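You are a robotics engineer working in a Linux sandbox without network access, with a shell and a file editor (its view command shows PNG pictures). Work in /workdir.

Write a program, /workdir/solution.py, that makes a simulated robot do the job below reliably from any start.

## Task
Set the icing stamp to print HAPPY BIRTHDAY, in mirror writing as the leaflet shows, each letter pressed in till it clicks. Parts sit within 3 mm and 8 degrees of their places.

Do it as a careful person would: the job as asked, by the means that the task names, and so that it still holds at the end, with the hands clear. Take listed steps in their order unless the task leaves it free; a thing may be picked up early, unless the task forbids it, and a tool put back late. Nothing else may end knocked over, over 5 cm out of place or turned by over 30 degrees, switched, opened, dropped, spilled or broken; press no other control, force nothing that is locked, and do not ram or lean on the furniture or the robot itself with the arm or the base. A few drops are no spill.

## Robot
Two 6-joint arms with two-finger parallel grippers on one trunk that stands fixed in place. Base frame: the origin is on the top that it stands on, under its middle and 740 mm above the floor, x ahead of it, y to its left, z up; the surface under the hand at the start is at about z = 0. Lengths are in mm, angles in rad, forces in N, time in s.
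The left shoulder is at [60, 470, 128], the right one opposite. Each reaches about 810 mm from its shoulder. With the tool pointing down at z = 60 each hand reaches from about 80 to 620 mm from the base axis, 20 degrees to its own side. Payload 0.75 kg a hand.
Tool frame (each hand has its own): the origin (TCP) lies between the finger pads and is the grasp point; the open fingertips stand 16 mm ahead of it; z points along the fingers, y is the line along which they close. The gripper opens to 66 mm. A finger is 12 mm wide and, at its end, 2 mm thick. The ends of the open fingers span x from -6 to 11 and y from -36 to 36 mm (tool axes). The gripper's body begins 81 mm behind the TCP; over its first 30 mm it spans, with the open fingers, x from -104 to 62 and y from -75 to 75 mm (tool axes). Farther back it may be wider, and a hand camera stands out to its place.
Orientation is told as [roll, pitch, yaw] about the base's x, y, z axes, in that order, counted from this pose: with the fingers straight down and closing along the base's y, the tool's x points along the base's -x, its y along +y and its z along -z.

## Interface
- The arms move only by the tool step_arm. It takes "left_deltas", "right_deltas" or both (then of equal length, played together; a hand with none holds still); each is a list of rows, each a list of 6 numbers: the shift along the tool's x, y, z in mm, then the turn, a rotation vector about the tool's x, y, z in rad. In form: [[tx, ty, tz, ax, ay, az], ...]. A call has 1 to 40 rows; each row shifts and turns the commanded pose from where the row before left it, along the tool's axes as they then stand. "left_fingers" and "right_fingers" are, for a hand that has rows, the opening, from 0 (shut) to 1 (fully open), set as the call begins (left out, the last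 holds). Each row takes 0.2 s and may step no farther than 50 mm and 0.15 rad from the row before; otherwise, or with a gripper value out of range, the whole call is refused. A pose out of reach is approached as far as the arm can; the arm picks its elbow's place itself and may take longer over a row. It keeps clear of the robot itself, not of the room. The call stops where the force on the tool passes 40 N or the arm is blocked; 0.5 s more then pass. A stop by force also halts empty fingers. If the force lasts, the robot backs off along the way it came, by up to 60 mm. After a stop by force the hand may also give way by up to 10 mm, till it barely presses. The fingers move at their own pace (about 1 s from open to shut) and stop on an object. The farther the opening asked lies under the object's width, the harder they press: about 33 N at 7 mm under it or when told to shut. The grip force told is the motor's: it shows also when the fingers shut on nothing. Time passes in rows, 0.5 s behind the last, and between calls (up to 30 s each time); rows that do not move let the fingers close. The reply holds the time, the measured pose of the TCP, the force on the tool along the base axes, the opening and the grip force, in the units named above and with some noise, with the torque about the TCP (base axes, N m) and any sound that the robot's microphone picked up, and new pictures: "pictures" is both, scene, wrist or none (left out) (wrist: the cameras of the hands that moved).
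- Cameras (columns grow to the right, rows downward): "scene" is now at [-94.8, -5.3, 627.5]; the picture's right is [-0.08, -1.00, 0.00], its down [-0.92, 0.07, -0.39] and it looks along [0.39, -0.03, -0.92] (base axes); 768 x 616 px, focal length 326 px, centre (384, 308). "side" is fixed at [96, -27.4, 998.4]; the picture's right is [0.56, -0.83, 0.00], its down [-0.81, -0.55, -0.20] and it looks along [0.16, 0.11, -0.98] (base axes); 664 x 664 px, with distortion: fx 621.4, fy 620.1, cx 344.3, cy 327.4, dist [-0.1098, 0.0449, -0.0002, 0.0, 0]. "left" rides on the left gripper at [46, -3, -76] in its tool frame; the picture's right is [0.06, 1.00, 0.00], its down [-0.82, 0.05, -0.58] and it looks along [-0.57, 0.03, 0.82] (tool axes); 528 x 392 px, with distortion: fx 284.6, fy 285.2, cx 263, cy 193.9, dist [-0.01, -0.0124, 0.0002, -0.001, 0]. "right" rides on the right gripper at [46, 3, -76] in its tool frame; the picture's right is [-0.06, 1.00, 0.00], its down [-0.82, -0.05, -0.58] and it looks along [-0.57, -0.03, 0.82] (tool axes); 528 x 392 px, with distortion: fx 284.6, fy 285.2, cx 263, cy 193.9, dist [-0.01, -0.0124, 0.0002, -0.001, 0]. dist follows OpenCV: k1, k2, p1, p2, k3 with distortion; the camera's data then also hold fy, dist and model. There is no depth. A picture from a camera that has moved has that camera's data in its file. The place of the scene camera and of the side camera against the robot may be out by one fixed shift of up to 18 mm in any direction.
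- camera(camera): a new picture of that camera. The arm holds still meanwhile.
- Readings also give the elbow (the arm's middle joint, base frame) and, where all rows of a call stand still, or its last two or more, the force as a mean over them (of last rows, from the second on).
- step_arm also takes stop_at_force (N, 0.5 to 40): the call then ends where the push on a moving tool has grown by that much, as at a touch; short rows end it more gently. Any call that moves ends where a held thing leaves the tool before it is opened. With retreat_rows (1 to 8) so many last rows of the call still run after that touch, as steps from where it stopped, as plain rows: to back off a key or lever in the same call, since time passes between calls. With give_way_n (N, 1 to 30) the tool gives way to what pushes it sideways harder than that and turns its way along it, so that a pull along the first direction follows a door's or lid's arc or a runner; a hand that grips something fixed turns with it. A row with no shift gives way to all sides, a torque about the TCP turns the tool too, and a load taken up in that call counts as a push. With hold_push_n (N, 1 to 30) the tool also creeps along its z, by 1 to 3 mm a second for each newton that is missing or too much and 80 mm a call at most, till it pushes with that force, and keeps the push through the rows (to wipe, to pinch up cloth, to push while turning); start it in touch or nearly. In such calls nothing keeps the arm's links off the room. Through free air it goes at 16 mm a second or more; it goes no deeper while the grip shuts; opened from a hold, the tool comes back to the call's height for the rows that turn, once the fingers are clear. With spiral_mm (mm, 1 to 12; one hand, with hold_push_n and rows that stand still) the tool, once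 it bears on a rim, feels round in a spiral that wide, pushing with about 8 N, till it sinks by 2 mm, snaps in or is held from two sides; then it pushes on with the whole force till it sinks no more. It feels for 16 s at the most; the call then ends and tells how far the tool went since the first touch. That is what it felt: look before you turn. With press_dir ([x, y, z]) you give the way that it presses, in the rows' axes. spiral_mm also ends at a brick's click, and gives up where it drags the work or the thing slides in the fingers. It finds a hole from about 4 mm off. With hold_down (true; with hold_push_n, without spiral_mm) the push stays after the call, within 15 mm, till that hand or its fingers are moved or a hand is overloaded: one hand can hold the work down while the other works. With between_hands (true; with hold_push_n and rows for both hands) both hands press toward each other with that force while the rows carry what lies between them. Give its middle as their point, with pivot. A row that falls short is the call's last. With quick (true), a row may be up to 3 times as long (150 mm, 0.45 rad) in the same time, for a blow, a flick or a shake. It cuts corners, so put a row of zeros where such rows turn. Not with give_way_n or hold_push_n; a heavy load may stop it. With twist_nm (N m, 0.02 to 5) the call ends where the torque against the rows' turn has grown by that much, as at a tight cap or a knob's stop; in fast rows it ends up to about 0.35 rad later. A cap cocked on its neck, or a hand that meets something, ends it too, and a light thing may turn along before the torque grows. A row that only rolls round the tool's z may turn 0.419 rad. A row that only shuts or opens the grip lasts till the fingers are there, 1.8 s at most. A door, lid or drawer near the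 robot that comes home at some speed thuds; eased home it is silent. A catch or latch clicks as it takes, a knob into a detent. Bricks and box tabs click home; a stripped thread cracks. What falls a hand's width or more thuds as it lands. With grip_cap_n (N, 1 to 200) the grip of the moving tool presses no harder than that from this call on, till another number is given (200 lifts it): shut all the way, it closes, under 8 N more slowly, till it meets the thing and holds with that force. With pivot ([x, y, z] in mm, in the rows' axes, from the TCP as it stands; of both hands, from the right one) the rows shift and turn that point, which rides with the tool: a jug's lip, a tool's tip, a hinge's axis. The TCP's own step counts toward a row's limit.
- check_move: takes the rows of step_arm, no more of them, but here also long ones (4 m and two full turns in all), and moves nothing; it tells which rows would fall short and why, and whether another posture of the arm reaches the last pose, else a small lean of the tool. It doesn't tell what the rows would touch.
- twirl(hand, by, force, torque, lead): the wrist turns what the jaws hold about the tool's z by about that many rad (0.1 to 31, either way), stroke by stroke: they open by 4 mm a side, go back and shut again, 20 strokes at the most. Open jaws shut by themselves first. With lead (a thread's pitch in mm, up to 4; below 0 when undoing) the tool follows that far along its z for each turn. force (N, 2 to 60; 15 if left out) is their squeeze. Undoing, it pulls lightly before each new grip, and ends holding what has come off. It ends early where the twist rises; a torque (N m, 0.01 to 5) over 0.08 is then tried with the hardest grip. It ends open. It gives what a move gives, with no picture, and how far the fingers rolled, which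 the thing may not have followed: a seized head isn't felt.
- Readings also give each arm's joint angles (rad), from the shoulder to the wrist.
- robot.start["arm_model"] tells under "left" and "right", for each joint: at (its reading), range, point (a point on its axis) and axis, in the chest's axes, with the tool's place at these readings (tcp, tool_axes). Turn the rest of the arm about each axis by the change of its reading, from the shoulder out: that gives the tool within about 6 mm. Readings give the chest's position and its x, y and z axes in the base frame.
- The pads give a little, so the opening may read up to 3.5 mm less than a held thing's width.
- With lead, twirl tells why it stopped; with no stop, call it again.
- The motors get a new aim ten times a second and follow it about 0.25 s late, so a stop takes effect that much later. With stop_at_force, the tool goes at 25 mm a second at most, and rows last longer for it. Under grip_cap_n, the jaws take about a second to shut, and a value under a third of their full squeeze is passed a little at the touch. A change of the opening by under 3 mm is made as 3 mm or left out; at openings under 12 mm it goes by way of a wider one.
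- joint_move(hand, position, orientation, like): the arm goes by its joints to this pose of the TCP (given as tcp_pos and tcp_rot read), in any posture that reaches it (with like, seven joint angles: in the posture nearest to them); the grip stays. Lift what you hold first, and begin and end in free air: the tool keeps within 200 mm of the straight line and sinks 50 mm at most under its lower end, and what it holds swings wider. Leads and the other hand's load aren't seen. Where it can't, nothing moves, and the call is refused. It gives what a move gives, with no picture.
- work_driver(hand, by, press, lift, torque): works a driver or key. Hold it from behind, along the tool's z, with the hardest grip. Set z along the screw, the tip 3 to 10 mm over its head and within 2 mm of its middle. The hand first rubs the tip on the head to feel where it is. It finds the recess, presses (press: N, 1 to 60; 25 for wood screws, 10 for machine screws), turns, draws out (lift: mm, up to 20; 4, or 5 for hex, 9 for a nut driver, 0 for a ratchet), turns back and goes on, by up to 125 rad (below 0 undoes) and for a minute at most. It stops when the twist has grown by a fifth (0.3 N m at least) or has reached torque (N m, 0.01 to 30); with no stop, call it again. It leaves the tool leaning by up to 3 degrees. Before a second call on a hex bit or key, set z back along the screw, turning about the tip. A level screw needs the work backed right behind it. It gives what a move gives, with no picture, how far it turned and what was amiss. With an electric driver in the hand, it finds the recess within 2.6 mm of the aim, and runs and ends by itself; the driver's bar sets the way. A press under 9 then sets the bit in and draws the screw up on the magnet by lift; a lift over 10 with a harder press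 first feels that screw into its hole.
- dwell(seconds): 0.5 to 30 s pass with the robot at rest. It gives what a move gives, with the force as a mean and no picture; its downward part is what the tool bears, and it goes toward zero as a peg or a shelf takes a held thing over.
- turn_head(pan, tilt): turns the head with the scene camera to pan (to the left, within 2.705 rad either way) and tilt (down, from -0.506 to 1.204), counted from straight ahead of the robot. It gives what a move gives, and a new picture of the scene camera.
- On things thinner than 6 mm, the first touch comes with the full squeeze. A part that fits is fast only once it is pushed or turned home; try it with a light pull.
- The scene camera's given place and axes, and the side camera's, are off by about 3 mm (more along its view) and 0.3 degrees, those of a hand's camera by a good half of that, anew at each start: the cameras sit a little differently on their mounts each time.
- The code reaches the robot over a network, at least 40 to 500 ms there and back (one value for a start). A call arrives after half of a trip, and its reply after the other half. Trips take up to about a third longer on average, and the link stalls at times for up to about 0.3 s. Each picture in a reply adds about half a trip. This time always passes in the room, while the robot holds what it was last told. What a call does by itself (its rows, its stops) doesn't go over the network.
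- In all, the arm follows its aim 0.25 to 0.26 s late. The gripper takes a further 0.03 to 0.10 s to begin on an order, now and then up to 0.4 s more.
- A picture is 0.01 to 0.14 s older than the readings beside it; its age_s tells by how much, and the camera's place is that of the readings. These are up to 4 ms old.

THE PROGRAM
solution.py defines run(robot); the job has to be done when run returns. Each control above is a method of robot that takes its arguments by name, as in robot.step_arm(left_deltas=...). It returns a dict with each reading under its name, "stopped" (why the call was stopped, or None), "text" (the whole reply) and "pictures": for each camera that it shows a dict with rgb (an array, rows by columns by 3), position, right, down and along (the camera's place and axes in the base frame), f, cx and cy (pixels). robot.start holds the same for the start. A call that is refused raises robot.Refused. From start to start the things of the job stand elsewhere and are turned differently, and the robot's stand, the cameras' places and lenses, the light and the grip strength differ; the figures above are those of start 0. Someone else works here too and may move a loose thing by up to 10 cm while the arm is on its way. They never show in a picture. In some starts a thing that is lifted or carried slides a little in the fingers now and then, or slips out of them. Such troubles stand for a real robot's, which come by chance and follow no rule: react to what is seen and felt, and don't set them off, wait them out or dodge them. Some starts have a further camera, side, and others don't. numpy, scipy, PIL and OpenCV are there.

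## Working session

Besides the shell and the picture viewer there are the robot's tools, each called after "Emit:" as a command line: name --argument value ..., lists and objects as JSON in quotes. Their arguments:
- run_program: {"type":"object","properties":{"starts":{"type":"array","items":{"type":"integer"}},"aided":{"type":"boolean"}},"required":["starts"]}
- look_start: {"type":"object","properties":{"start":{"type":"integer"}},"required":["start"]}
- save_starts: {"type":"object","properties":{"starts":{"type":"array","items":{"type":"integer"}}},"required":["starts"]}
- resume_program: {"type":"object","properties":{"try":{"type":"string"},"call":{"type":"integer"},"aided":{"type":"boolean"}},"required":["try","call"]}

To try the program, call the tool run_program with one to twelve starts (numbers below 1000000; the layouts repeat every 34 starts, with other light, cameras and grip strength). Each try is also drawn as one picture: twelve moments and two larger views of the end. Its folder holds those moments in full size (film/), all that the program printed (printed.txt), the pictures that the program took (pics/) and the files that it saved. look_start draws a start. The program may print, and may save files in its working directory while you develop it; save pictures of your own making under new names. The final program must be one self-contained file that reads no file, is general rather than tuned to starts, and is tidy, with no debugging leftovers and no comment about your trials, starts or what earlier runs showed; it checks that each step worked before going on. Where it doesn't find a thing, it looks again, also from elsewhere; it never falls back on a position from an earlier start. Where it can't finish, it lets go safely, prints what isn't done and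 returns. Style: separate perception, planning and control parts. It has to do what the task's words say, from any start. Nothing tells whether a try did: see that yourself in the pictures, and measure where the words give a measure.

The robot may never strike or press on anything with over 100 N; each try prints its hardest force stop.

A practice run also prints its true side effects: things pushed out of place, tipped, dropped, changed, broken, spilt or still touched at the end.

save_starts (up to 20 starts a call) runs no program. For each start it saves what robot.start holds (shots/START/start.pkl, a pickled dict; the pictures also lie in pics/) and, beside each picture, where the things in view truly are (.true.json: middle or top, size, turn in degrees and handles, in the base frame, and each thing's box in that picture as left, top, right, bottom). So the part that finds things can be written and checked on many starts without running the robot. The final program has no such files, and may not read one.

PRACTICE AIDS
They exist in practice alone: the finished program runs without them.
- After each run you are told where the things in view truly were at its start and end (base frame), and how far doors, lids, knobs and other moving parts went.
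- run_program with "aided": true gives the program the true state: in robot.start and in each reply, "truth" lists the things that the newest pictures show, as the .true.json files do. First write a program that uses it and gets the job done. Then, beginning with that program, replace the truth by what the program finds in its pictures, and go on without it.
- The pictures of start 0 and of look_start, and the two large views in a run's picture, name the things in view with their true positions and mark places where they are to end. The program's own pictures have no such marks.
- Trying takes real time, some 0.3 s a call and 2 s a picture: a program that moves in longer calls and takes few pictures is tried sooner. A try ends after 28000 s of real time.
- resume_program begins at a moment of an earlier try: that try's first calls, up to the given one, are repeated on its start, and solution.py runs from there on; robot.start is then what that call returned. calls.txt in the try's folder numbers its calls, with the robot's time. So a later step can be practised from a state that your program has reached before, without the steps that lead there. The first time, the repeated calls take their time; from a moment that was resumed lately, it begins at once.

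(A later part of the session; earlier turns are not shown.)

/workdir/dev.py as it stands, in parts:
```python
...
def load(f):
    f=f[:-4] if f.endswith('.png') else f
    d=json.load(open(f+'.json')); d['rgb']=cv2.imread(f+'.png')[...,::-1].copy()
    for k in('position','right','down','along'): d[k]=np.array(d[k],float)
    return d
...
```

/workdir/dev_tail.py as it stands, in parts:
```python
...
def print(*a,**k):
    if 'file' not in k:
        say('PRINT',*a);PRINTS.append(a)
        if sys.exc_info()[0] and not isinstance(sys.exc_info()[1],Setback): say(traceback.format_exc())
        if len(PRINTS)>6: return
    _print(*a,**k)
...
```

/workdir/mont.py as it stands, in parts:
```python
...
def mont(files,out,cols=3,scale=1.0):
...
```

```bash
cd /workdir; grep -n "REVERSIBLE\|HALF_TURN" solution.py; sed -n 828,882p solution.py; sed -n 1100,1146p solution.py; sed -n 1193,1204p solution.py
```

```text
124:REVERSIBLE = "HI"
125:HALF_TURN = frame(rot_z(np.pi))
850:        ink = sample(view.redness, view.project(apply(pose @ HALF_TURN if turned else pose, face)))
852:            if not (turned and letter in REVERSIBLE):
858:    return first[0], pose @ HALF_TURN if first[1] else pose
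1128:        return pose if pose[:3, 1] @ self.head >= 0 else pose @ HALF_TURN
def letter_sides(pose):
    """The four poses in which a tile's body looks the same, with the letter on different faces."""
    return [pose @ frame(rot_x(quarter * np.pi / 2)) for quarter in range(4)]


def glyph(letter, xs, ys):
    """A mirrored letter as seen from above."""
    points = ground_grid(-xs, ys, 0)[..., :2]
    gap = np.full(points.shape[:2], np.inf)
    for stroke in FONT[letter]:
        for a, b in zip(np.array(stroke[:-1]), np.array(stroke[1:])):
            part = np.clip((points - a) @ (b - a) / ((b - a) @ (b - a)), 0, 1)
            gap = np.minimum(gap, np.linalg.norm(points - a - part[..., None] * (b - a), axis=2))
    return np.clip((STROKE_RADIUS - gap) / 0.9 + 0.6, 0, 1).astype(np.float32)


def read_letter(view, pose):
    """The letter on a tile's face and the tile's pose with its head toward +y, or None if it is not plain."""
    xs, ys = np.arange(-8.5, 8.6, 0.25), np.arange(-10.5, 10.6, 0.25)
    face = ground_grid(xs, ys, TILE_HALF[2] + LETTER_HEIGHT / 2)
    scores = {}
    for turned in (False, True):
        ink = sample(view.redness, view.project(apply(pose @ HALF_TURN if turned else pose, face)))
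        for letter in FONT:
            if not (turned and letter in REVERSIBLE):
                match = cv2.matchTemplate(ink, glyph(letter, xs[6:-6], ys[6:-6]), cv2.TM_CCOEFF_NORMED)
                scores[letter, turned] = float(match.max())
    first, second = sorted(scores, key=scores.get, reverse=True)[:2]
    if scores[first] < 0.7 or scores[first] - scores[second] < 0.03:
        return None
    return first[0], pose @ HALF_TURN if first[1] else pose


def fit_held_tile(view, guess, letter, axes):
    """Fits the tile between the fingers, starting from where its letter shows, or gives None.

    It may have turned about the line of the grip, but that can be told only where its side is in view.
    """
    xs, ys, top = np.arange(-14, 14.1, 0.25), np.arange(-11, 11.1, 0.25), TILE_HALF[2] + LETTER_HEIGHT / 2
    face = view.project(apply(guess, ground_grid(xs, ys, top)))
    match = cv2.matchTemplate(sample(view.redness, face), glyph(letter, xs[28:-28], ys[8:-8]), cv2.TM_CCOEFF_NORMED)
    _, score, _, (column, row) = cv2.minMaxLoc(match)
    start = slid(view, guess, face[row + 36, column + 28] - view.project(apply(guess, top * Z)))
    pitch = 6 if abs(unit(apply(inverse(start), view.pose[:3, 3]))[0]) > 0.3 else 1
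    spread = [1.5 * DEG, pitch * DEG, 1.5 * DEG, 3, 0.5, 2]
    fit = fit_pose(view, start, lambda pose: [tile_edges(view, pose)], spread, (4, 3, 2.5, 2, 1.5), axes)
    return fit if score > 0.7 and fit.share > 0.55 else None


def shows_other_letter(view, pose, letter):
    """Whether a tile plainly bears another letter, or this one upside down."""
    reading = read_letter(view, pose)
    return reading is not None and (reading[0] != letter or reading[1][:3, 1] @ pose[:3, 1] < 0)


            tip = self.linkage.shoulder * [1, 1, 0] + rot_z(azimuth) @ [330, 0, height]
            stops = [start, *(hand_at(tip, azimuth - np.clip(roll, -2.8, 2.8)) for roll in ends[:, 5]), end]
            yield [pose for a, b in zip(stops, stops[1:]) for pose in self.swing(a, b)]


@dataclass(eq=False)
class Tile:
    """What is known of a loose tile: first its spot, after a close look its pose, then its letter.

    `level` is the height of what it lies on: the table, or the stamp if it has fallen there.
    """
    spot: np.ndarray
    level: float = 0.0
    pose: np.ndarray = None
    letter: str = None
    head: tuple = (0.0, 0.0, 0.0)
    viewpoints: list = field(default_factory=list)
    moves: int = 0
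    setbacks: int = 0

    def forget(self):
        self.pose = self.letter = None

    def put(self, pose):
        self.pose, self.spot, self.head = pose, pose[:2, 3].copy(), pose[:3, 1]

    def as_before(self, pose):
        """A pose or its half turn, whichever leaves the head where it was; H and I do not show it."""
        return pose if pose[:3, 1] @ self.head >= 0 else pose @ HALF_TURN

    def in_turn(self, options):
        """Options, starting further down the list the more often this tile has given trouble."""
        first = self.setbacks // 2 % max(len(options), 1)
        return options[first:] + options[:first]

    @property
    def rise(self):
        """How far over its middle the tile has to be held, where it has sunk between the stamp's rims."""
        return max(self.level + 7 - self.pose[2, 3], 0)

    @property
    def solid(self):
        if self.pose is None:
            return pillar(*self.spot, 18, self.level + 23)
        return Solid(self.pose @ frame(origin=LETTER_HEIGHT / 2 * Z), TILE_HALF + 1 + LETTER_HEIGHT / 2 * Z)


    def has_twin(self, tile):
        """Whether there is another entry for the same tile."""
        return any(other is not tile and np.linalg.norm(other.spot - tile.spot) < 13 for other in self.tiles)

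    def candidate(self, letter):
        """The tile to work on for a letter: one that bears it, or else the handiest of those not yet read."""
        def rank(tile):
            way = np.linalg.norm(tile.spot - self.stamp[:2, 3])
            return tile.setbacks // 3, -tile.level, not tile.letter, tile.pose is None, way

        possible = [tile for tile in self.tiles if tile.letter in (letter, None) and tile.setbacks < 9]
        return min(possible, key=rank, default=None)
```

```bash
cd /workdir; sed -n 1326,1428p solution.py; sed -n 1796,2056p solution.py
```

```text
                    break
        return [grip for _, grip in sorted(options, key=lambda option: option[0])]

    def turning_holds(self, pose):
        """Holds from which a quarter turn brings the letter nearer to the top."""
        sides = facings(pose) if pose[2, 2] < -0.8 else [] if is_upright(pose) else [-pose[:3, 2]]
        return [(hold_toward(pose, toward, self.TAKE_TILT), 0) for toward in sides]

    def shifting_holds(self, tile):
        """Holds by which a tile is moved as it lies."""
        holds = [(hold_toward(tile.pose, toward, tilt * DEG, tile.rise), abs(tilt) / 20)
                 for toward in facings(tile.pose) for tilt in (0, 12, -12, 24, -24, 36, -36, 45)]
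        return [(hold, cost + 2 * abs(hold[2, 1]) + 60 * (1 - abs(hold[:3, 1]).max())) for hold, cost in holds]

    def skew_holds(self, tile):
        """Holds across a tile's corners, good only for getting it out of a tight place."""
        options = product(facings(tile.pose), (15, -15, 30, -30, 45), (0, 15, -15, 30, -30, 45, -45))
        return [(hold_toward(tile.pose, rot_z(skew * DEG) @ toward, tilt * DEG, tile.rise),
                 abs(tilt) / 20 + abs(skew) / 8) for toward, skew, tilt in options]

    def setting_holds(self, index):
        """Holds on an upright tile with which the left hand fits over a socket; a lowered camera sees least."""
        room, holds = self.workplace.room(), []
        for toward, (tilt, cost) in product((X, -X), ((0, 0), (12, 4), (-12, 4), (-24, 8), (24, 16))):
            hold = hold_toward(frame(), toward, tilt * DEG, self.SETTING_RISE + abs(tilt) / 20)
            tool = self.workplace.stamp @ socket_pose(index, 12) @ hold
            spare = self.spare("left", tool, grip_width(hold) + 10, room)
            if spare > 0:
                holds.append((hold, cost + (toward[0] < 0) - min(spare, self.AMPLE)))
        return holds

    def setting_grip(self, tile, index):
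        """The grip with which a tile goes straight into its socket, or None."""
        if not is_upright(tile.pose):
            return None
        holds, room = self.setting_holds(index), self.workplace.room(tile)
        seat = self.workplace.stamp @ socket_pose(index)
        for grip in tile.in_turn(self.grips("left", tile.pose, holds, room)):
            if all(self.can_reach("left", end @ grip.hold, room, 4) for end in (tile.pose, seat)):
                return grip
        return None

    # ---- Putting down
    def free_spots(self, tile, room):
        """Spots in easy reach of the left arm with room round them; near the tile, unless it has been moved often."""
        spots = ground_grid(np.arange(100.0, 520, 18), np.arange(-90.0, 410, 18), 10).reshape(-1, 3)
        reach = np.linalg.norm((spots - self.planners["left"].linkage.shoulder)[:, :2], axis=1)
        gaps, ways = room.distances(spots), np.linalg.norm(spots[:, :2] - tile.spot, axis=1)
        from_mast = np.linalg.norm(spots, axis=1)
        cost = (abs(ways - 30 * np.clip(tile.moves - 1, 0, 5)) + 2 * np.maximum(abs(reach - 400) - 90, 0)
                + np.maximum(220 - from_mast, 0) - 3 * gaps.clip(0, 55))
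        free = (gaps > 32) & (reach > 240) & (reach < 570) & (from_mast > 140)
        return [spots[index, :2] for index in np.argsort(cost) if free[index]]

    def prospect(self, pose, room, index):
        """The grip with which the left hand will take a tile next, or None; an unread tile may face either way."""
        if not is_upright(pose):
            choices = [self.turning_holds(pose)]
        elif index is not None:
            choices = [self.setting_holds(index)]
        else:
            choices = [[(hold_toward(frame(), toward, 0), 0)] for toward in (X, -X)]
        best = [max(self.grips("left", pose, holds, room), key=lambda grip: grip.spare, default=None)
                for holds in choices]
        return min(best, key=lambda grip: grip.spare) if all(best) else None

    def placing(self, tile, grip, turn, index):
        """A move that puts a gripped tile where it is handy, after the hand's tilt has changed by `turn`."""
        room = self.workplace.room(tile)
        tool = tile.pose @ grip.hold
        rotation = from_rotvec(-turn * tool[:3, 1]) @ tile.pose[:3, :3]
        height = abs(rotation[2]) @ TILE_HALF + LETTER_HEIGHT * (rotation[2, 2] < -0.8) + (5.0 if tile.level else 0.7)
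        shoulder = self.planners[grip.side].linkage.shoulder[:2]
        spots = [spot for spot in self.free_spots(tile, room) if np.linalg.norm(spot - shoulder) < 690]
        most, best = 0, None
        for (count, spot), yaw in product(enumerate(spots), (0, 30, -30, 60, -60, 90, -90, 120, -120, 150, -150, 180)):
            if most > self.AMPLE + 2 - count / 10 and best:
                break
            place = frame(rot_z(yaw * DEG) @ rotation, (*spot, height))
            spare = self.spare(grip.side, place @ grip.hold, grip.opening, room)
            onward = self.prospect(levelled(place), room, index) if spare > most else None
            if (onward and onward.spare > most and self.can_reach(grip.side, place @ grip.hold, room, 7)
                    and self.can_reach("left", levelled(place) @ onward.hold, room, 7)):
                most, best = min(spare, onward.spare), Move(grip, place)
        return best

    def move(self, tile, index=None):
        """The next move that brings a tile nearer to standing ready for its socket (if known), or None."""
        room = self.workplace.room(tile)
        turning = ([] if tile.level else self.turning_holds(tile.pose), self.LEAVE_TILT - self.TAKE_TILT)
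        shifting, skew = (self.shifting_holds(tile), 0.0), (self.skew_holds(tile), 0.0)
        ways = tile.in_turn([*product(self.planners, (turning, shifting)), *product(self.planners, [skew])])
        for roomy, (side, (holds, turn)) in product((True, False), ways):
            grips = [grip for grip in self.grips(side, tile.pose, holds, room) if (grip.spare > 2) == roomy]
            reachable = (grip for grip in tile.in_turn(grips) if self.can_reach(side, tile.pose @ grip.hold, room, 4))
            for grip in islice(reachable, 3):
                move = self.placing(tile, grip, turn, index)
                if move is not None:
                    return move
        return None


# =============================================================================
    def looks_at(self, tile, **stance):
        """Up to four close views of a tile, each from another side."""
        for _ in range(4):
            look = self.look_from(self.tactics.viewpoints(tile.spot, tile.viewpoints[-3:], tile.level, **stance))
            if look is None:
                return
            tile.viewpoints.append(look[0].pose)
            yield look[1]

    def inspect_stamp(self, tile):
        """Finds the pose of a tile that may have fallen on the stamp; strikes it off if there is none."""
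        stamp, seated, views = self.workplace.stamp, self.workplace.seated, []
        for view in self.looks_at(tile, away=85.0, lean=18 * DEG):
            seen = fit_stamp_nearby(view, stamp, seated)
            if seen is not None:
                views.append(View(view.picture, stamp @ inverse(seen) @ view.pose))
        if not views:
            raise Setback("the stamp is not where it was")
        pose = find_fallen_tile(views, stamp, seated)
        return self.workplace.tiles.remove(tile) if pose is None else tile.put(pose)

    def inspect(self, tile):
        """Finds a tile's pose and the side of its letter; reads the letter if it is on top."""
        body, evidence = None, np.zeros(4)
        for count, view in enumerate(self.looks_at(tile), 1):
            fit = find_resting_tile(view, tile.spot) if body is None else fit_tile(view, body, RESTING, 8)
            if fit is None and body is None and count == 2:
                break
            if fit is None:
                continue
            body, tile.spot = fit.pose, fit.pose[:2, 3]
            if self.workplace.has_twin(tile):
                return self.workplace.tiles.remove(tile)
            self.workplace.note_tiles(view, close=True)
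            evidence += letter_evidence(view, letter_sides(body))
            second, first = np.sort(evidence)[-2:]
            if count == 4 or (first > second + 3 and (first > 1 or count == 3)):
                pose = letter_sides(body)[evidence.argmax()]
                if not is_upright(pose):
                    return tile.put(levelled(pose))
                if self.read(tile, view, pose):
                    return None
        if body is None:
            self.workplace.tiles.remove(tile)
            self.workplace.blanks.append(tile.spot)
        raise Setback(f"no tile is to be made out at {tile.spot.round()}")

    @staticmethod
    def read(tile, view, pose):
        reading = read_letter(view, tile.as_before(pose))
        if reading is not None:
            tile.letter = reading[0]
            tile.put(levelled(reading[1]))
        return reading is not None

    # ---- Handling tiles
    def take(self, tile, grip):
        """Takes a tile and lifts it clear."""
        arm = self.use(grip.side)
        arm.opening = grip.opening
        arm.go(backed(tile.pose @ grip.hold, Tactics.HOVER), self.workplace.room())
        fit = fit_tile(arm.look(), tile.pose, RESTING, 12)
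        if fit is None:
            raise Setback("a tile is not where it was")
        tile.put(fit.pose if tile.level else levelled(fit.pose))
        goal = shifted(tile.pose, np.clip(fit.pose[2, 3] - tile.pose[2, 3], -2.5, 2.5) * Z) @ grip.hold
        arm.settle(backed(goal, 20), 1.5)
        arm.settle(goal, 1.5, tries=2)
        arm.set_fingers(0)
        if not (12 < arm.width < 2 * (MOUTH[0] + WALL) if tile.level else grip.fits(arm.width)):
            arm.set_fingers(grip.opening)
            raise Setback("the fingers have not closed on the tile alone")
        self.held = tile, grip
        arm.travel(line(arm.pose, backed(goal, Tactics.HOVER)))
        if tile.level and fit_stamp_nearby(arm.look(), self.workplace.stamp, self.workplace.seated) is None:
            arm.travel(line(arm.pose, backed(goal, 3)))
            arm.set_fingers(grip.opening)
            raise Setback("the stamp has come along with a tile")
        return arm

    def put_down(self, place):
        tile, grip = self.held
        arm, goal = self.use(grip.side), place @ grip.hold
        arm.go(backed(goal, Tactics.HOVER), self.workplace.room(tile))
        arm.settle(backed(goal, 18), 2.0, tries=3)
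        arm.settle(goal, 2.0, tries=1)
        if not arm.laden:
            raise Setback("a tile has slipped from the fingers")
        arm.set_fingers(grip.opening)
        self.held = None
        tile.put(levelled(place))
        if tile.level or not grip.is_square:
            tile.forget()
        tile.level = 0.0
        arm.travel(line(arm.pose, backed(goal, Tactics.HOVER)))

    def carry(self, tile, move):
        """Takes a tile and puts it down as planned; if that stands it up, reads its letter."""
        arm = self.take(tile, move.grip)
        self.put_down(move.place)
        if tile.pose is not None and is_upright(tile.pose):
            view = arm.look()
            fit = fit_tile(view, tile.pose, RESTING, 8)
            if fit is None or not self.read(tile, view, fit.pose):
                tile.forget()

    def fetch(self, index):
        """A tile that stands ready for a socket and the grip for it, or None if no tile is left to try."""
        while tile := self.workplace.candidate(TEXT[index]):
            self.current = tile
            if tile.pose is None:
                (self.inspect_stamp if tile.level else self.inspect)(tile)
                continue
            grip = self.tactics.setting_grip(tile, index) if tile.letter else None
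            if grip is not None:
                return tile, grip
            move = self.tactics.move(tile, index if tile.letter else None)
            tile.moves += 1
            if move is None:
                tile.setbacks += 3
            else:
                tile.setbacks += tile.moves > 4
                self.carry(tile, move)
        self.current = None
        return None

    # ---- Setting tiles
    def sight_stamp(self, view):
        stamp = fit_stamp_nearby(view, self.workplace.stamp, self.workplace.seated)
        if stamp is None:
            raise Setback("the stamp is not where it was")
        self.workplace.stamp = laid_flat(stamp)
        return stamp

    def sight_socket(self, arm, hold, index):
        """One look that tells how the tile sits in the fingers and where the stamp is."""
        view = arm.look()
        tile = fit_held_tile(view, arm.pose @ inverse(hold), TEXT[index], arm.pose[:3, :3])
        if tile is None:
            raise Setback("the tile is not to be seen in the fingers")
        if shows_other_letter(view, tile.pose, TEXT[index]):
            raise Setback("the tile in the fingers is not the right one, or not the right way round")
        return inverse(tile.pose) @ arm.pose, self.sight_stamp(view.without(apply(tile.pose, corners(*tile_box(1.5)))))

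    def line_up(self, arm, hold, index):
        """Brings the held tile just over its socket; returns its hold and the tool's pose once it is seated."""
        for lift, play, tries in ((self.DEPTH + 8, 1.5, 6), (self.DEPTH + 3, 0.7, 8)):
            hold, stamp = self.sight_socket(arm, hold, index)
            if apply(hold, TIP)[2] + TILE_HALF[2] < self.DEPTH + 1 or hold[2, 2] > -0.8:
                raise Setback("the tile has slid too far in the fingers")
            goal = stamp @ socket_pose(index, lift) @ hold
            if arm.planner.link_clearance(goal, Room(self.workplace.furniture()), Planner.TRAVEL_SLACK) < -10:
                raise Setback("there is no room for the arm, the way the tile is held")
            arm.settle(goal, play, tries=tries)
        return hold, stamp @ socket_pose(index) @ hold

    def push_home(self, arm, hold, seat):
        """Lowers a lined-up tile and presses it; tells whether it clicked."""
        clicks = arm.clicks
        with suppress(Setback):
            for lift in (self.DEPTH + 0.5, self.DEPTH - 2, 0):
                arm.advance(shifted(seat, lift * Z))
            for force, most in self.PRESSES:
                if arm.clicks > clicks or not -3 < arm.pose[2, 3] - seat[2, 3] < most:
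                    break
                if arm.press(apply(inverse(hold), -TILE_HALF * Z), force) > 4:
                    break
        return arm.clicks > clicks

    def insert(self, tile, grip, index):
        workplace, hold = self.workplace, grip.hold
        arm = self.take(tile, grip)
        arm.go(workplace.stamp @ socket_pose(index, self.DEPTH + 26) @ hold, workplace.room(tile))
        for _ in range(4):
            hold, seat = self.line_up(arm, hold, index)
            if self.push_home(arm, hold, seat):
                break
            arm.rise(25)
        else:
            raise Setback("the tile does not go into its socket")
        self.current = self.held = None
        workplace.tiles.remove(tile)
        workplace.seated.append(index)
        arm.set_fingers(USUAL_OPENING)
        arm.rise(35)
        view = arm.look()
        if shows_other_letter(view, self.sight_stamp(view) @ socket_pose(index), TEXT[index]):
            self.faults[index] = "does not read right"

    def set_letter(self, index):
        while (fetched := self.fetch(index)) is None:
            if not self.search():
                self.faults[index] = "has no tile that could be found and taken"
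                return
        self.insert(*fetched, index)
        self.searches = 0

    # ---- The whole job
    def let_go(self):
        """Puts a tile that is still in the fingers on a free spot."""
        if self.held is None:
            return
        tile, grip = self.held
        arm = self.arms[grip.side]
        arm.set_fingers(0)
        if arm.laden:
            move = self.tactics.placing(tile, grip, 0.0, None)
            self.put_down(shifted(tile.pose, Z) if move is None else move.place)
        else:
            arm.set_fingers(USUAL_OPENING)
            self.workplace.suspect_stamp()
        self.held = None

    def recover(self):
        """After a setback: looks the table over, frees the hands and doubts the tile that was being handled."""
        tile = self.current
        self.survey()
        self.let_go()
        if tile is not None:
            tile.setbacks += 1
            tile.forget()
        self.current = None

    def carry_on(self):
        if self.ready:
            self.recover()
        else:
            self.prepare()
        for index in range(len(TEXT)):
            if index not in self.workplace.seated and index not in self.faults:
                self.set_letter(index)

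    def attempt(self, step, *arguments):
        """Runs a step and tells whether it went through."""
        try:
            step(*arguments)
        except (Setback, self.robot.Refused, ValueError, cv2.error) as trouble:
            print(f"Setback: {trouble}.")
            return False
        return True

    def work(self):
        for _ in range(self.MOST_SETBACKS):
            if self.attempt(self.carry_on) or sum(arm.stops for arm in self.arms.values()) >= self.MOST_STOPS:
                break
        for _ in range(3):
            self.attempt(self.let_go)
        for side in ("right", "left"):
            self.attempt(self.park, side)
        self.report()

    def report(self):
        faults = {index: "is not set" for index in range(len(TEXT)) if index not in self.workplace.seated} | self.faults
        for index in sorted(faults):
            print(f"Not done: letter {index + 1}, {TEXT[index]}, {faults[index]}.")
        if not faults:
            print("Done: every letter of HAPPY BIRTHDAY has clicked into its socket.")


def run(robot):
    Job(robot).work()
```

```bash
cd /workdir; sed -n 229,250p solution.py; sed -n 742,776p solution.py; sed -n 811,826p solution.py; sed -n 1168,1192p solution.py; sed -n 1765,1795p solution.py; head -c 1200 runs/031_start1045/calls.txt
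```

```text
def rest_height(rotation):
    """Height of a tile's middle over the surface that it rests on."""
    return float(abs(rotation[2]) @ TILE_HALF + (LETTER_HEIGHT if rotation[2, 2] < -0.9 else 0))


def levelled(pose, level=0.0):
    """A tile's pose once it has come to rest on the face that is nearest to the bottom."""
    axis = abs(pose[2, :3]).argmax()
    up = pose[:3, axis] * np.sign(pose[2, axis])
    rotation = from_rotvec(unit(np.cross(up, Z)) * np.arccos(min(up[2], 1))) @ pose[:3, :3]
    return frame(rotation, (*pose[:2, 3], level + rest_height(rotation)))


def laid_flat(pose):
    return frame(rot_z(heading(pose[:3, 0])), (*pose[:2, 3], 0))


def is_upright(pose):
    return pose[2, 2] > 0.8



def likeliest_poses(view, poses, reach, count):
    """Of some poses of a tile, each moved level by up to `reach`, those whose edges the picture bears out best."""
    guesses = []
    for pose in poses:
        pixels = int(np.ceil(reach * view.scale_at(pose[:3, 3])))
        shift, response = best_shift(view, pose, [tile_edges(view, pose, count=5)], pixels)
        guesses.append((response, frame(pose[:3, :3], view.on_level(view.project(pose[:3, 3]) + shift, pose[2, 3])[0])))
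    return [pose for _, pose in sorted(guesses, key=lambda guess: -guess[0])[:count]]


def find_resting_tile(view, near):
    """The body of a tile that rests on the table near a spot, or None; the side of its letter is left open."""
    def merit(fit):
        usual = abs(fit.pose[2, 0]) > 0.5 or letter_evidence(view, [fit.pose])[0] > 20
        return tile_contrast(view, fit.pose) + 0.5 * fit.share + 0.1 * usual

    trials = []
    for rest, yaws in ((rot_y(-np.pi / 2), np.arange(0, 90, 6)), (np.eye(3), np.arange(0, 180, 6))):
        poses = [frame(rot_z(yaw) @ rest, (*near, rest_height(rest))) for yaw in yaws * DEG]
        trials += likeliest_poses(view, poses, 17, 2)
    fits = [fit_tile(view, pose, [DEG, DEG, 0.2, 9, 9, 1.0], 1) for pose in trials]
    return max(filter(None, fits), key=merit, default=None)


def confirmed_spot(view, spot):
    """The middle of the tile that a close view plainly shows near a spot, clear of the fingers; or None."""
    if view.shows([*spot, 14] + ring(22) @ [X, Y]).mean() < 0.9:
        return None
    fit = find_resting_tile(view, spot)
    plain = fit and fit.share > 0.75 and view.shows(apply(fit.pose, corners(*tile_box()))).all()
    return fit.pose[:2, 3] if plain else None




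def fit_tile(view, guess, spread, reach):
    """Fits a tile that shows within `reach` millimetres of where it is expected, or gives None.

    A letter's strokes can pass for edges, so the fit also starts from all sides of the best match.
    """
    scale, shifts = view.scale_at(guess[:3, 3]), [np.zeros(2)]
    if reach:
        match = best_shift(view, guess, [tile_edges(view, guess)], int(reach * scale))[0]
        shifts += [match + 4 * scale * np.array(way) for way in ((0, 0), (1, 0), (-1, 0), (0, 1), (0, -1))]
    fits = [fit_pose(view, slid(view, guess, shift), lambda pose: [tile_edges(view, pose)], spread, (3, 2.5, 2, 1.5))
            for shift in shifts]
    fit = max(fits, key=lambda fit: fit.share + tile_contrast(view, fit.pose))
    return fit if fit.share > 0.6 and fit.matched >= 20 and tile_contrast(view, fit.pose) > 0.3 else None

        return Room(solids)

    def note_tiles(self, view, close=False):
        """Adds the white spots that are no part of something known; in a close view they must look like tiles."""
        furniture = Room(self.furniture())
        known = [apply(self.stamp, corners((*-STAMP_HALF, 0), (*STAMP_HALF, RIM)))]
        known += [apply(self.stamp @ socket_pose(index), corners(*tile_box(3))) for index in self.seated]
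        known += [apply(pose, leaflet_corners(4)) for pose in (self.leaflet, self.neighbour)]
        for spot in find_tile_spots(view.without(*known)):
            point = np.r_[spot, 14.0]
            way = unit(view.pose[:3, 3] - point)
            gaps = furniture.distances(point + way * np.arange(0, 200, 4.0)[:, None])
            if way[2] > 0.55 and gaps[0] > 7 and gaps.min() > -6 and self.is_new(spot):
                middle = confirmed_spot(view, spot) if close else spot
                if middle is not None and self.is_new(middle):
                    self.tiles.append(Tile(middle))

    def suspect_stamp(self):
        """Notes that a tile may lie on the stamp."""
        if not any(tile.level for tile in self.tiles):
            self.tiles.append(Tile(self.stamp[:2, 3], RIM))

    def is_new(self, spot):
        return all(np.linalg.norm(spot - other) > 16 for other in self.blanks + [tile.spot for tile in self.tiles])


    @staticmethod
    def same_place(stamp, other, play):
        return abs(difference(stamp, other) * [0, 0, STAMP_HALF[0], 1, 1, 0]).max() < play

    # ---- Looking for things
    def survey(self):
        """Catches up with whatever has been moved."""
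        view, stamp = self.overview()
        if not self.same_place(stamp, self.workplace.stamp, 4):
            self.workplace.stamp = stamp
        self.workplace.note_tiles(view)

    def search(self):
        """Looks for further tiles, each time in another way; gives False once all ways are used up."""
        self.searches += 1
        if self.searches == 1:
            self.survey()
        elif self.searches == 2:
            self.workplace.blanks.clear()
            self.workplace.suspect_stamp()
            for view in self.glances(self.GAZES):
                self.workplace.note_tiles(view)
        elif self.searches == 3:
            for spot in self.tactics.sweep():
                if look := self.look_from(self.tactics.viewpoints(spot, away=150.0)):
                    self.workplace.note_tiles(look[1], close=True)
        elif self.searches == 4:
            self.workplace.tiles = [Tile(tile.spot, tile.level) for tile in self.workplace.tiles]
        return self.searches <= 4

1 0.3 s check_move
2 3.1 s step_arm
3 3.5 s check_move
4 6.5 s step_arm
5 7.9 s turn_head
6 10.5 s turn_head
7 12.7 s step_arm
8 13.1 s check_move
9 20.0 s step_arm
10 21.2 s step_arm
11 21.7 s check_move
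12 30.6 s step_arm
13 34.4 s step_arm
14 35.5 s step_arm
15 36.0 s check_move
16 42.3 s step_arm
17 43.3 s step_arm
18 43.8 s check_move
19 49.7 s step_arm
20 50.8 s step_arm
21 51.3 s check_move
22 55.7 s step_arm
23 56.8 s step_arm
24 57.3 s check_move
25 62.9 s step_arm
26 64.0 s step_arm
27 64.6 s check_move
28 69.8 s step_arm
29 70.9 s step_arm
30 71.4 s check_move
31 76.9 s step_arm
32 77.9 s step_arm
33 78.4 s check_move
34 83.4 s step_arm
35 84.5 s step_arm
36 85.0 s check_move
37 90.9 s step_arm
38 91.9 s step_arm
39 94.3 s step_arm
40 96.3 s step_arm
41 96.7 s check_move
42 104.1 s step_arm
43 104.5 s check_move
44 111.5 s step_arm
45 112.6 s step_arm
46 113.1 s check_move
47 119.8 s step_arm
48 120.8 s step_arm
49 121.3 s check_move
50 125.0 s step_arm
51 126.0 s step_arm
52 126.5 s check_move
53 131.0 s step_arm
54 132.0 s step_arm
55 132.6 s check_move
56 140.0 s step_arm
57 141.1 s step_arm
58 141.6 s check_move
59 145.3 s step_arm
60 146.3 s step_arm
61 148.8 s step
```

View /workdir/runs/031_start1045/pics/997_left.png

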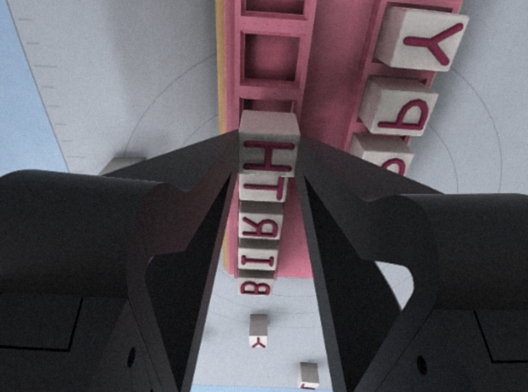

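```bash
cd /workdir; cat mont.py | head -30; ls runs/031_start1045/pics/*.png | xargs -n1 basename | sort -n | tr '\n' ' ' | sed 's/_left.png/L/g; s/_right.png/R/g; s/_scene.png/S/g; s/_side.png/D/g'; cat runs/031_start1045/pics/997_left.json | head -c 600
```

```text
import cv2,numpy as np,sys
def mont(files,out,cols=3,scale=1.0):
    ims=[cv2.imread(f) if isinstance(f,str) else f for f in files]
    h=max(i.shape[0] for i in ims); w=max(i.shape[1] for i in ims)
    rows=(len(ims)+cols-1)//cols
    M=np.zeros((rows*h,cols*w,3),np.uint8)
    for k,i in enumerate(ims):
        M[k//cols*h:k//cols*h+i.shape[0],k%cols*w:k%cols*w+i.shape[1]]=i
    if scale!=1: M=cv2.resize(M,None,fx=scale,fy=scale,interpolation=cv2.INTER_AREA if scale<1 else cv2.INTER_CUBIC)
    cv2.imwrite(out,M)
if __name__=='__main__':
    mont(sys.argv[4:],sys.argv[1],int(sys.argv[2]),float(sys.argv[3]))
000L 000R 000S 000D 006S 007S 012L 017L 022L 026L 030L 034L 038L 042L 046L 050L 060R 064R 067R 071R 075R 078R 084S 088L 095L 115L 128L 132L 138L 158L 170L 174L 184L 197L 201L 213L 237L 250L 253L 257L 267L 279L 282L 285L 289L 295L 314L 326L 329L 341L 358L 375L 380L 388L 391S 403L 408L 416L 420L 433L 439L 446L 449L 460L 465L 474L 478L 488L 491L 497L 516L 530L 533L 540L 558L 570L 573L 585L 605L 617L 622L 630L 633L 644L 649L 656L 658L 670L 675L 685L 687L 700L 703L 706L 712L 733L 744L 747L 752L 756L 766L 786L 799L 802L 807L 814L 817L 830L 835L 842L 844L 856L 861L 870L 872L 887L 890L 903L 921L 932L 935L 949L 967L 980L 983L 988L 995L 997L 1006L 1011L 1019L 1023L 1036L 1041L 1048L 1050L 1059L 1064L 1071L 1073L 1085L {"position": [284.3, 283.0, 142.6], "right": [0.9989, 0.0203, 0.0436], "down": [-0.0086, -0.8168, 0.5769], "along": [0.0474, -0.5765, -0.8156], "f": 284.6, "cx": 263.0, "cy": 193.9, "fy": 285.2, "dist":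 [-0.01, -0.0124, 0.0002, -0.001, 0], "model": "radial", "age_s": 0.11}
```

```bash
cd /workdir; python - <<'E'
import json,cv2,numpy as np
from mont import mont
d='runs/031_start1045/pics/'
ns=[872,887,890,903,921,932,935,949,967,980,983,988]
ims=[]
for n in ns:
    im=cv2.imread(f'{d}{n}_left.png'); j=json.load(open(f'{d}{n}_left.json'))
    cv2.putText(im,f"{n} {np.round(j['position'])}",(5,385),0,0.6,(0,255,255),2); ims.append(im)
mont(ims,'v/h1045.png',4,0.7)
E
```

```text
(no output)
```

View /workdir/v/h1045.png

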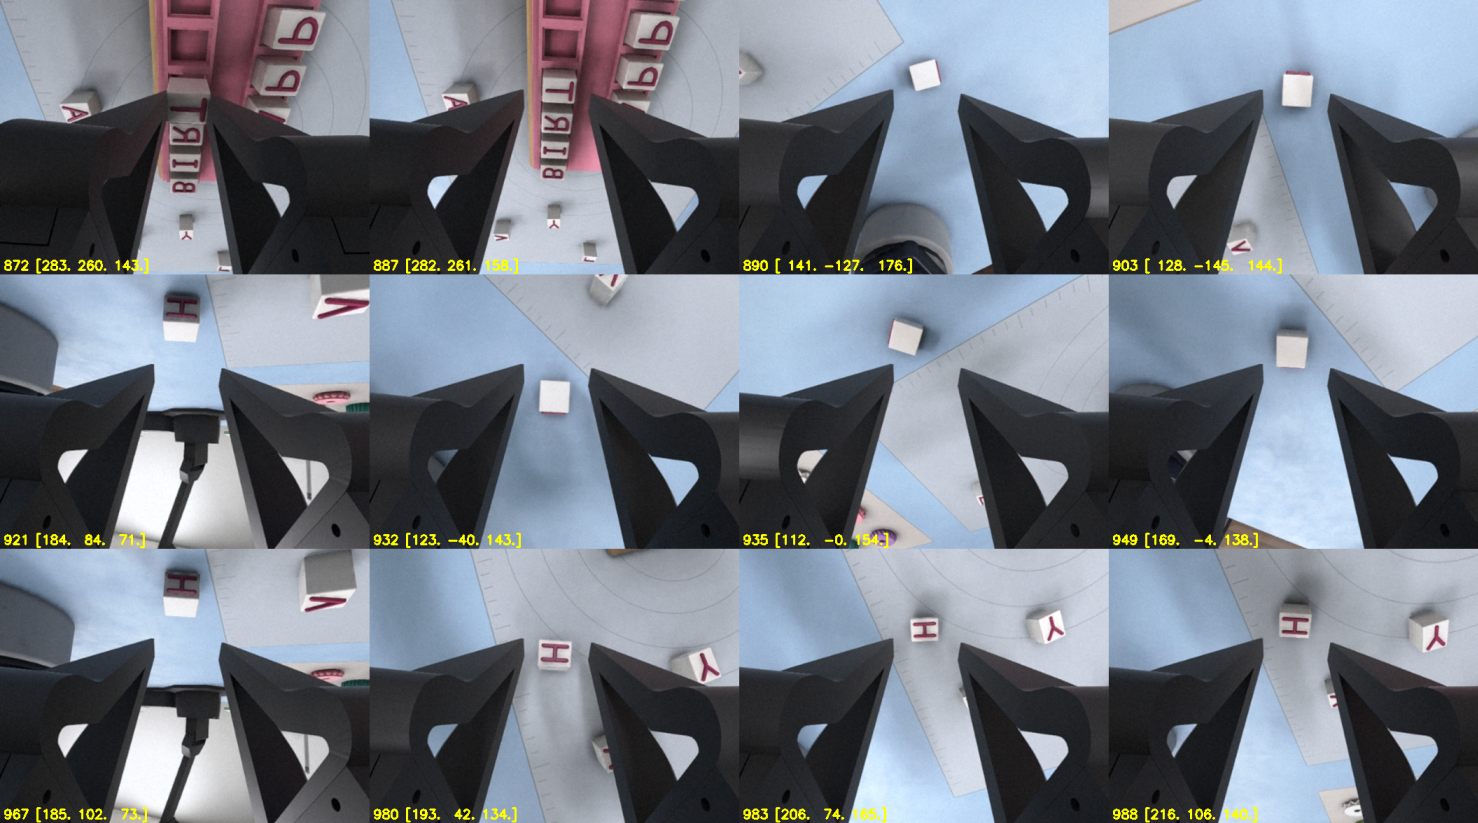

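```bash
cd /workdir; cat build.py | head -40; wc -l dev_tail.py; sed -n 1232,1260p solution.py; sed -n 1588,1618p solution.py; sed -n 836,890p runs/031_start1045/calls.txt | tr '\n' ';'
```

```text
import glob,sys
parts=sorted(glob.glob('/workdir/src/*.py'))+sys.argv[1:]
open('/workdir/solution.py','w').write(''.join(open(p).read() for p in parts).rstrip()+'\n')
91 dev_tail.py
def grip_width(hold):
    return 2 * float(abs(hold[:3, 1]) @ (TILE_HALF + LETTER_HEIGHT / 2 * Z))


def hold_toward(pose, toward, tilt, rise=0.0):
    return inverse(pose) @ hand_at(pose[:3, 3] + rise * Z, heading(toward), tilt)


def facings(pose):
    """The ways in which a hand can face for its fingers to close along a level axis of a tile."""
    return [sign * np.cross(axis, Z) for axis in pose[:3, :3].T if abs(axis[2]) < 0.6 for sign in (1, -1)]


class Tactics:
    """Chooses where to look from, how to take a tile and where to put it.

    A lying tile is taken with the hand leaning over its letter and set down with the hand leaning
    the other way, which stands it up. Where there is no room for that, it is first put elsewhere.
    `can_reach(side, pose, room, play)` has the last word on each pose at which a tile is taken or left.
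    """
    HOVER = 30.0
    TAKE_TILT, LEAVE_TILT = 45 * DEG, -37 * DEG
    SETTING_RISE = 2.5
    AMPLE = 6.0

    def __init__(self, planners, workplace, can_reach):
        self.planners, self.workplace, self.can_reach = planners, workplace, can_reach

    # ---- Looking
    def settle(self, goal, shift=1.0, turn=DEG, tries=6):
        """Moves to a nearby pose in free air and corrects till it is there."""
        boost = np.zeros(6)
        for _ in range(tries):
            miss = difference(self.pose @ frame(origin=TIP), goal @ frame(origin=TIP))
            if np.linalg.norm(miss[3:] * [1, 1, 0.6]) < shift and np.linalg.norm(miss[:3]) < turn:
                break
            ways, moved = self.advance(goal, boost)
            self.command = self.softness.learn(self.angles, self.command, ways * moved)
            boost = (boost + 2e-3) * ((ways != 0) & ~moved)
        if unlikeness(self.pose, goal) > 12:
            raise Setback(f"the {self.side} arm has not arrived")

    def press(self, point, force):
        """Pushes straight down with a point of the tool and eases off; gives how far that point slid sideways."""
        before = apply(self.pose, point)
        start, give = self.linkage.solve(self.command), self.linkage.give(self.angles, point, -force * Z)
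        pushing = self.angles + give + self.softness.lead(self.angles, np.sign(give) * [0, 1, 1, 0, 0, 0])
        self.send([self.linkage.tool(start + part * (pushing - start)) for part in (0.3, 0.6, 0.8, 1, 1, 1)])
        slide = np.linalg.norm((apply(self.pose, point) - before)[:2])
        self.send([self.linkage.tool(start + part * (pushing - start)) for part in (0.5, 0, 0)])
        return slide

    def rise(self, height):
        self.travel(line(self.pose, self.linkage.drawn_in(shifted(self.pose, height * Z)), 12.0))

    def set_fingers(self, opening):
        self.opening = opening
        self.send([self.command] * 5)

    # ---- Longer ways
836 1463.2 s check_move;837 1463.6 s check_move;838 1464.0 s check_move;839 1464.3 s check_move;840 1464.7 s check_move;841 1465.1 s check_move;842 1465.5 s check_move;843 1474.3 s step_arm;844 1477.0 s step_arm;845 1478.0 s step_arm;846 1479.9 s step_arm;847 1481.5 s step_arm;848 1483.8 s step_arm;849 1485.2 s step_arm;850 1485.6 s check_move;851 1493.2 s step_arm;852 1494.9 s step_arm;853 1496.1 s step_arm;854 1497.8 s step_arm;855 1499.9 s step_arm;856 1501.3 s step_arm;857 1501.7 s check_move;858 1502.0 s check_move;859 1502.4 s check_move;860 1502.8 s check_move;861 1509.0 s step_arm;862 1510.0 s step_arm;863 1511.9 s step_arm;864 1513.6 s step_arm;865 1515.8 s step_arm;866 1517.3 s step_arm;867 1517.7 s check_move;868 1524.3 s step_arm;869 1526.2 s step_arm;870 1527.8 s step_arm;871 1529.9 s step_arm;872 1531.2 s step_arm;873 1532.2 s step_arm;874 1532.8 s check_move;875 1538.1 s step_arm;876 1539.2 s step_arm;877 1540.1 s check_move;878 1540.5 s check_move;879 1541.0 s check_move;880 1541.3 s check_move;881 1541.7 s check_move;882 1542.1 s check_move;883 1542.5 s check_move;884 1542.8 s check_move;885 1543.2 s check_move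;886 1543.5 s check_move;887 1543.9 s check_move;888 1544.3 s check_move;889 1549.3 s step_arm;890 1550.4 s step_arm;
```

```bash
cd /workdir; cp solution.py solution_v7_final.py; cat > solution.py <<'E'
import numpy as np
def run(robot):
    z=[[0]*6]
    def show(tag,r): print(tag, r['left_tcp_pos'], r['left_tcp_rot'], r['left_width'], r['left_contact_force'], r.get('sound'))
    show('start',robot.start)
    show('held',robot.step_arm(left_deltas=z,pictures='both'))
    show('open',robot.step_arm(left_deltas=z*5,left_fingers=34/66,pictures='both'))
    show('up',robot.step_arm(left_deltas=[[0,0,-15,0,0,0]]*2,pictures='both'))
E
```

```text
(no output)
```

Emit:
resume_program --try "031_start1045" --call 870 --aided true

```text
start 1045: the program ran to its end; ended at 1533 s after 3 calls; force stops 0; side effects: none; picture: runs/032_start1045/film.png
truly, at the start (base frame, mm): icing stamp middle [323.0, 165.0, 17.0], turned -90.0 degrees; h-letter tile middle [400.0, -26.0, 8.0], turned -52.0 degrees; a-letter tile middle [204.0, 389.0, 8.0], turned -85.0 degrees; p-letter tile middle [121.0, 44.0, 8.0], turned 176.0 degrees; p-letter tile middle [414.0, 275.0, 8.0], turned 44.0 degrees; y-letter tile middle [269.0, -78.0, 8.0], turned -180.0 degrees; b-letter tile middle [135.0, 108.0, 8.0], turned 42.0 degrees; i-letter tile middle [108.0, -23.0, 8.0], turned 54.0 degrees; r-letter tile middle [230.0, 292.0, 8.0], turned -166.0 degrees; t-letter tile middle [448.0, 92.0, 8.0], turned 67.0 degrees; h-letter tile middle [140.0, -120.0, 8.0], turned 71.0 degrees; d-letter tile middle [247.0, 400.0, 8.0], turned -60.0 degrees; a-letter tile middle [206.0, 195.0, 8.0], turned -45.0 degrees; y-letter tile middle [308.0, 21.0, 8.0], turned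 -77.0 degrees; roller handle middle [335.0, -460.0, 103.0], turned -90.0 degrees; leaflet middle [589.0, -460.0, 133.0], turned -90.0 degrees
truly, at the end (base frame, mm): icing stamp middle [311.0, 231.0, 17.0], turned -90.0 degrees; h-letter tile middle [335.0, 185.0, 37.0], turned -89.0 degrees; a-letter tile middle [210.0, 195.0, 11.0], turned -86.0 degrees; p-letter tile middle [335.0, 254.0, 37.0], turned -90.0 degrees; p-letter tile middle [335.0, 231.0, 37.0], turned -90.0 degrees; y-letter tile middle [295.0, 37.0, 11.0], turned -175.0 degrees; b-letter tile middle [287.0, 151.0, 37.0], turned -90.0 degrees; i-letter tile middle [287.0, 174.0, 37.0], turned -90.0 degrees; r-letter tile middle [287.0, 197.0, 37.0], turned -90.0 degrees; t-letter tile middle [287.0, 220.0, 37.0], turned -89.0 degrees; h-letter tile middle [153.0, -19.0, 11.0], turned -136.0 degrees; d-letter tile middle [351.0, 397.0, 11.0], turned 150.0 degrees; a-letter tile middle [335.0, 208.0, 37.0], turned -89.0 degrees; y-letter tile middle [335.0, 277.0, 37.0], turned -90.0 degrees; v-letter tile middle [227.0, 0.0, 11.0], turned 93.0 degrees; l-letter tile middle [354.0, -54.0, 11.0], turned -97.0 degrees
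start [141.0, -34.9, 24.3] [0.063, 0.663, -2.43] 18.7 [-0.7, -19.3, -1.4] None
held [141.2, -34.8, 24.3] [0.063, 0.663, -2.43] 18.7 [-0.1, -18.5, -2.0] None
open [141.4, -34.2, 24.1] [0.061, 0.662, -2.433] 33.8 [-0.1, -8.4, -2.8] None
up [128.9, -43.6, 56.6] [0.077, 0.646, -2.416] 33.8 [0.4, 18.0, 1.0] None
```

```bash
cd /workdir; python build.py; md5sum solution.py solution_v7_final.py; ls runs/032_start1045/pics | tail -14; python - <<'E'
import glob,cv2,json
from mont import mont
fs=sorted(glob.glob('runs/032_start1045/pics/*_left.png'))[-4:]
print(fs)
mont(fs[-3:]+['runs/031_start1045/pics/932_left.png'],'v/h1045b.png',4,0.7)
print(json.load(open('runs/031_start1045/pics/932_left.json')))
print(json.load(open(fs[-1].replace('.png','.json'))))
E
```

```text
033ce8781417fe31ded5ab79271560df  solution.py
033ce8781417fe31ded5ab79271560df  solution_v7_final.py
932_left.json
932_left.png
932_scene.json
932_scene.png
933_left.json
933_left.png
933_scene.json
933_scene.png
934_left.json
934_left.png
934_scene.json
934_scene.png
['runs/032_start1045/pics/932_left.png', 'runs/032_start1045/pics/933_left.png', 'runs/032_start1045/pics/934_left.png']
{'position': [122.7, -39.8, 143.2], 'right': [0.6619, -0.7444, 0.0876], 'down': [-0.7441, -0.6667, -0.044], 'along': [0.0911, -0.036, -0.9952], 'f': 284.6, 'cx': 263.0, 'cy': 193.9, 'fy': 285.2, 'dist': [-0.01, -0.0124, 0.0002, -0.001, 0], 'model': 'radial', 'age_s': 0.127}
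{'position': [117.0, -42.3, 145.1], 'right': [0.6637, -0.7417, 0.0973], 'down': [-0.7428, -0.6688, -0.0316], 'along': [0.0885, -0.0513, -0.9948], 'f': 284.6, 'cx': 263.0, 'cy': 193.9, 'fy': 285.2, 'dist': [-0.01, -0.0124, 0.0002, -0.001, 0], 'model': 'radial', 'age_s': 0.137}
```

View /workdir/v/h1045b.png

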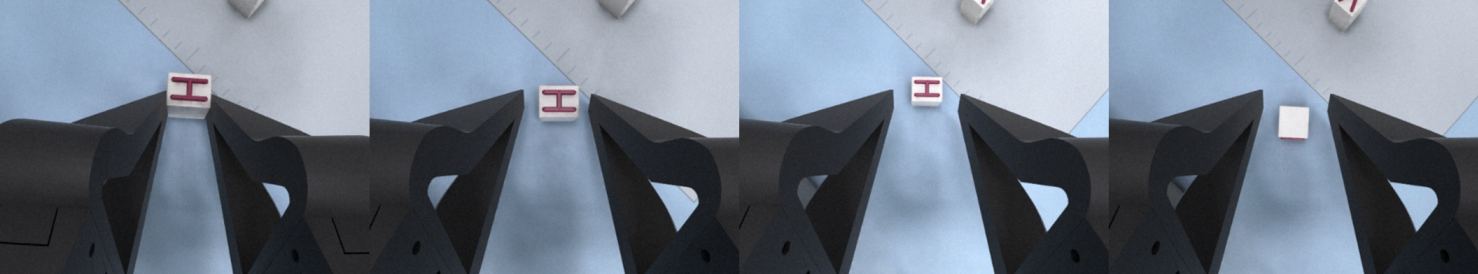

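```bash
cd /workdir; cat > count_turns.py <<'E'
import glob,json,os,sys,re
import numpy as np
for d in sorted(sum((glob.glob(f'runs/{p}_start*') for p in sys.argv[1:]),[])):
    ns=[]
    for f in glob.glob(d+'/pics/*_left.json')+glob.glob(d+'/pics/*_right.json'):
        j=json.load(open(f))
        if j['along'][2]>-0.3 and j['position'][2]<100: ns.append(int(os.path.basename(f).split('_')[0]))
    print(d[-4:],len(ns),end=' | ')
E
python count_turns.py 029 030 031
```

```text
1020 13 | 1021 13 | 1022 13 | 1023 13 | 1024 13 | 1025 13 | 1026 13 | 1027 14 | 1028 13 | 1029 13 | 1030 14 | 1031 13 | 1032 13 | 1033 13 | 1034 13 | 1035 13 | 1036 13 | 1037 13 | 1038 13 | 1039 13 | 1040 14 | 1041 13 | 1042 13 | 1043 13 | 1044 13 | 1045 14 | 1046 13 | 1047 13 | 1048 14 | 1049 13 | 1050 14 | 1051 13 | 1052 13 | 1053 13 | 
```

```bash
cd /workdir; cat > after_turn.py <<'E'
import glob,json,os,sys,cv2
import numpy as np
from mont import mont
ims=[]
for s in sys.argv[1:]:
    d=glob.glob(f'runs/{s}')[0]
    fs=sorted(glob.glob(d+'/pics/*_left.json')+glob.glob(d+'/pics/*_right.json'),key=lambda f:int(os.path.basename(f).split('_')[0]))
    row=[]
    for k,f in enumerate(fs):
        j=json.load(open(f))
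        if j['along'][2]>-0.3 and j['position'][2]<100:
            g=fs[k+1]; im=cv2.imread(g.replace('.json','.png'))[60:220,213:313].copy()
            cv2.putText(im,os.path.basename(g)[:-5].replace('_left','L').replace('_right','R'),(2,155),0,0.45,(0,255,255),1); row.append(im)
    row+=[np.zeros_like(row[0])]*(15-len(row))
    cv2.putText(row[-1]:=row[-1].copy(),d[-4:],(5,80),0,0.8,(255,255,255),2) if False else None
    last=np.zeros_like(row[0]); cv2.putText(last,d[-4:],(5,80),0,0.8,(255,255,255),2); row[-1]=last
    ims+=row
mont(ims,'v/after.png',15,1.0)
E
sed -i '/if False else None/d' after_turn.py; python after_turn.py 029_start1027 029_start1030 030_start1040 031_start1045 031_start1048 031_start1050
```

```text
(no output)
```

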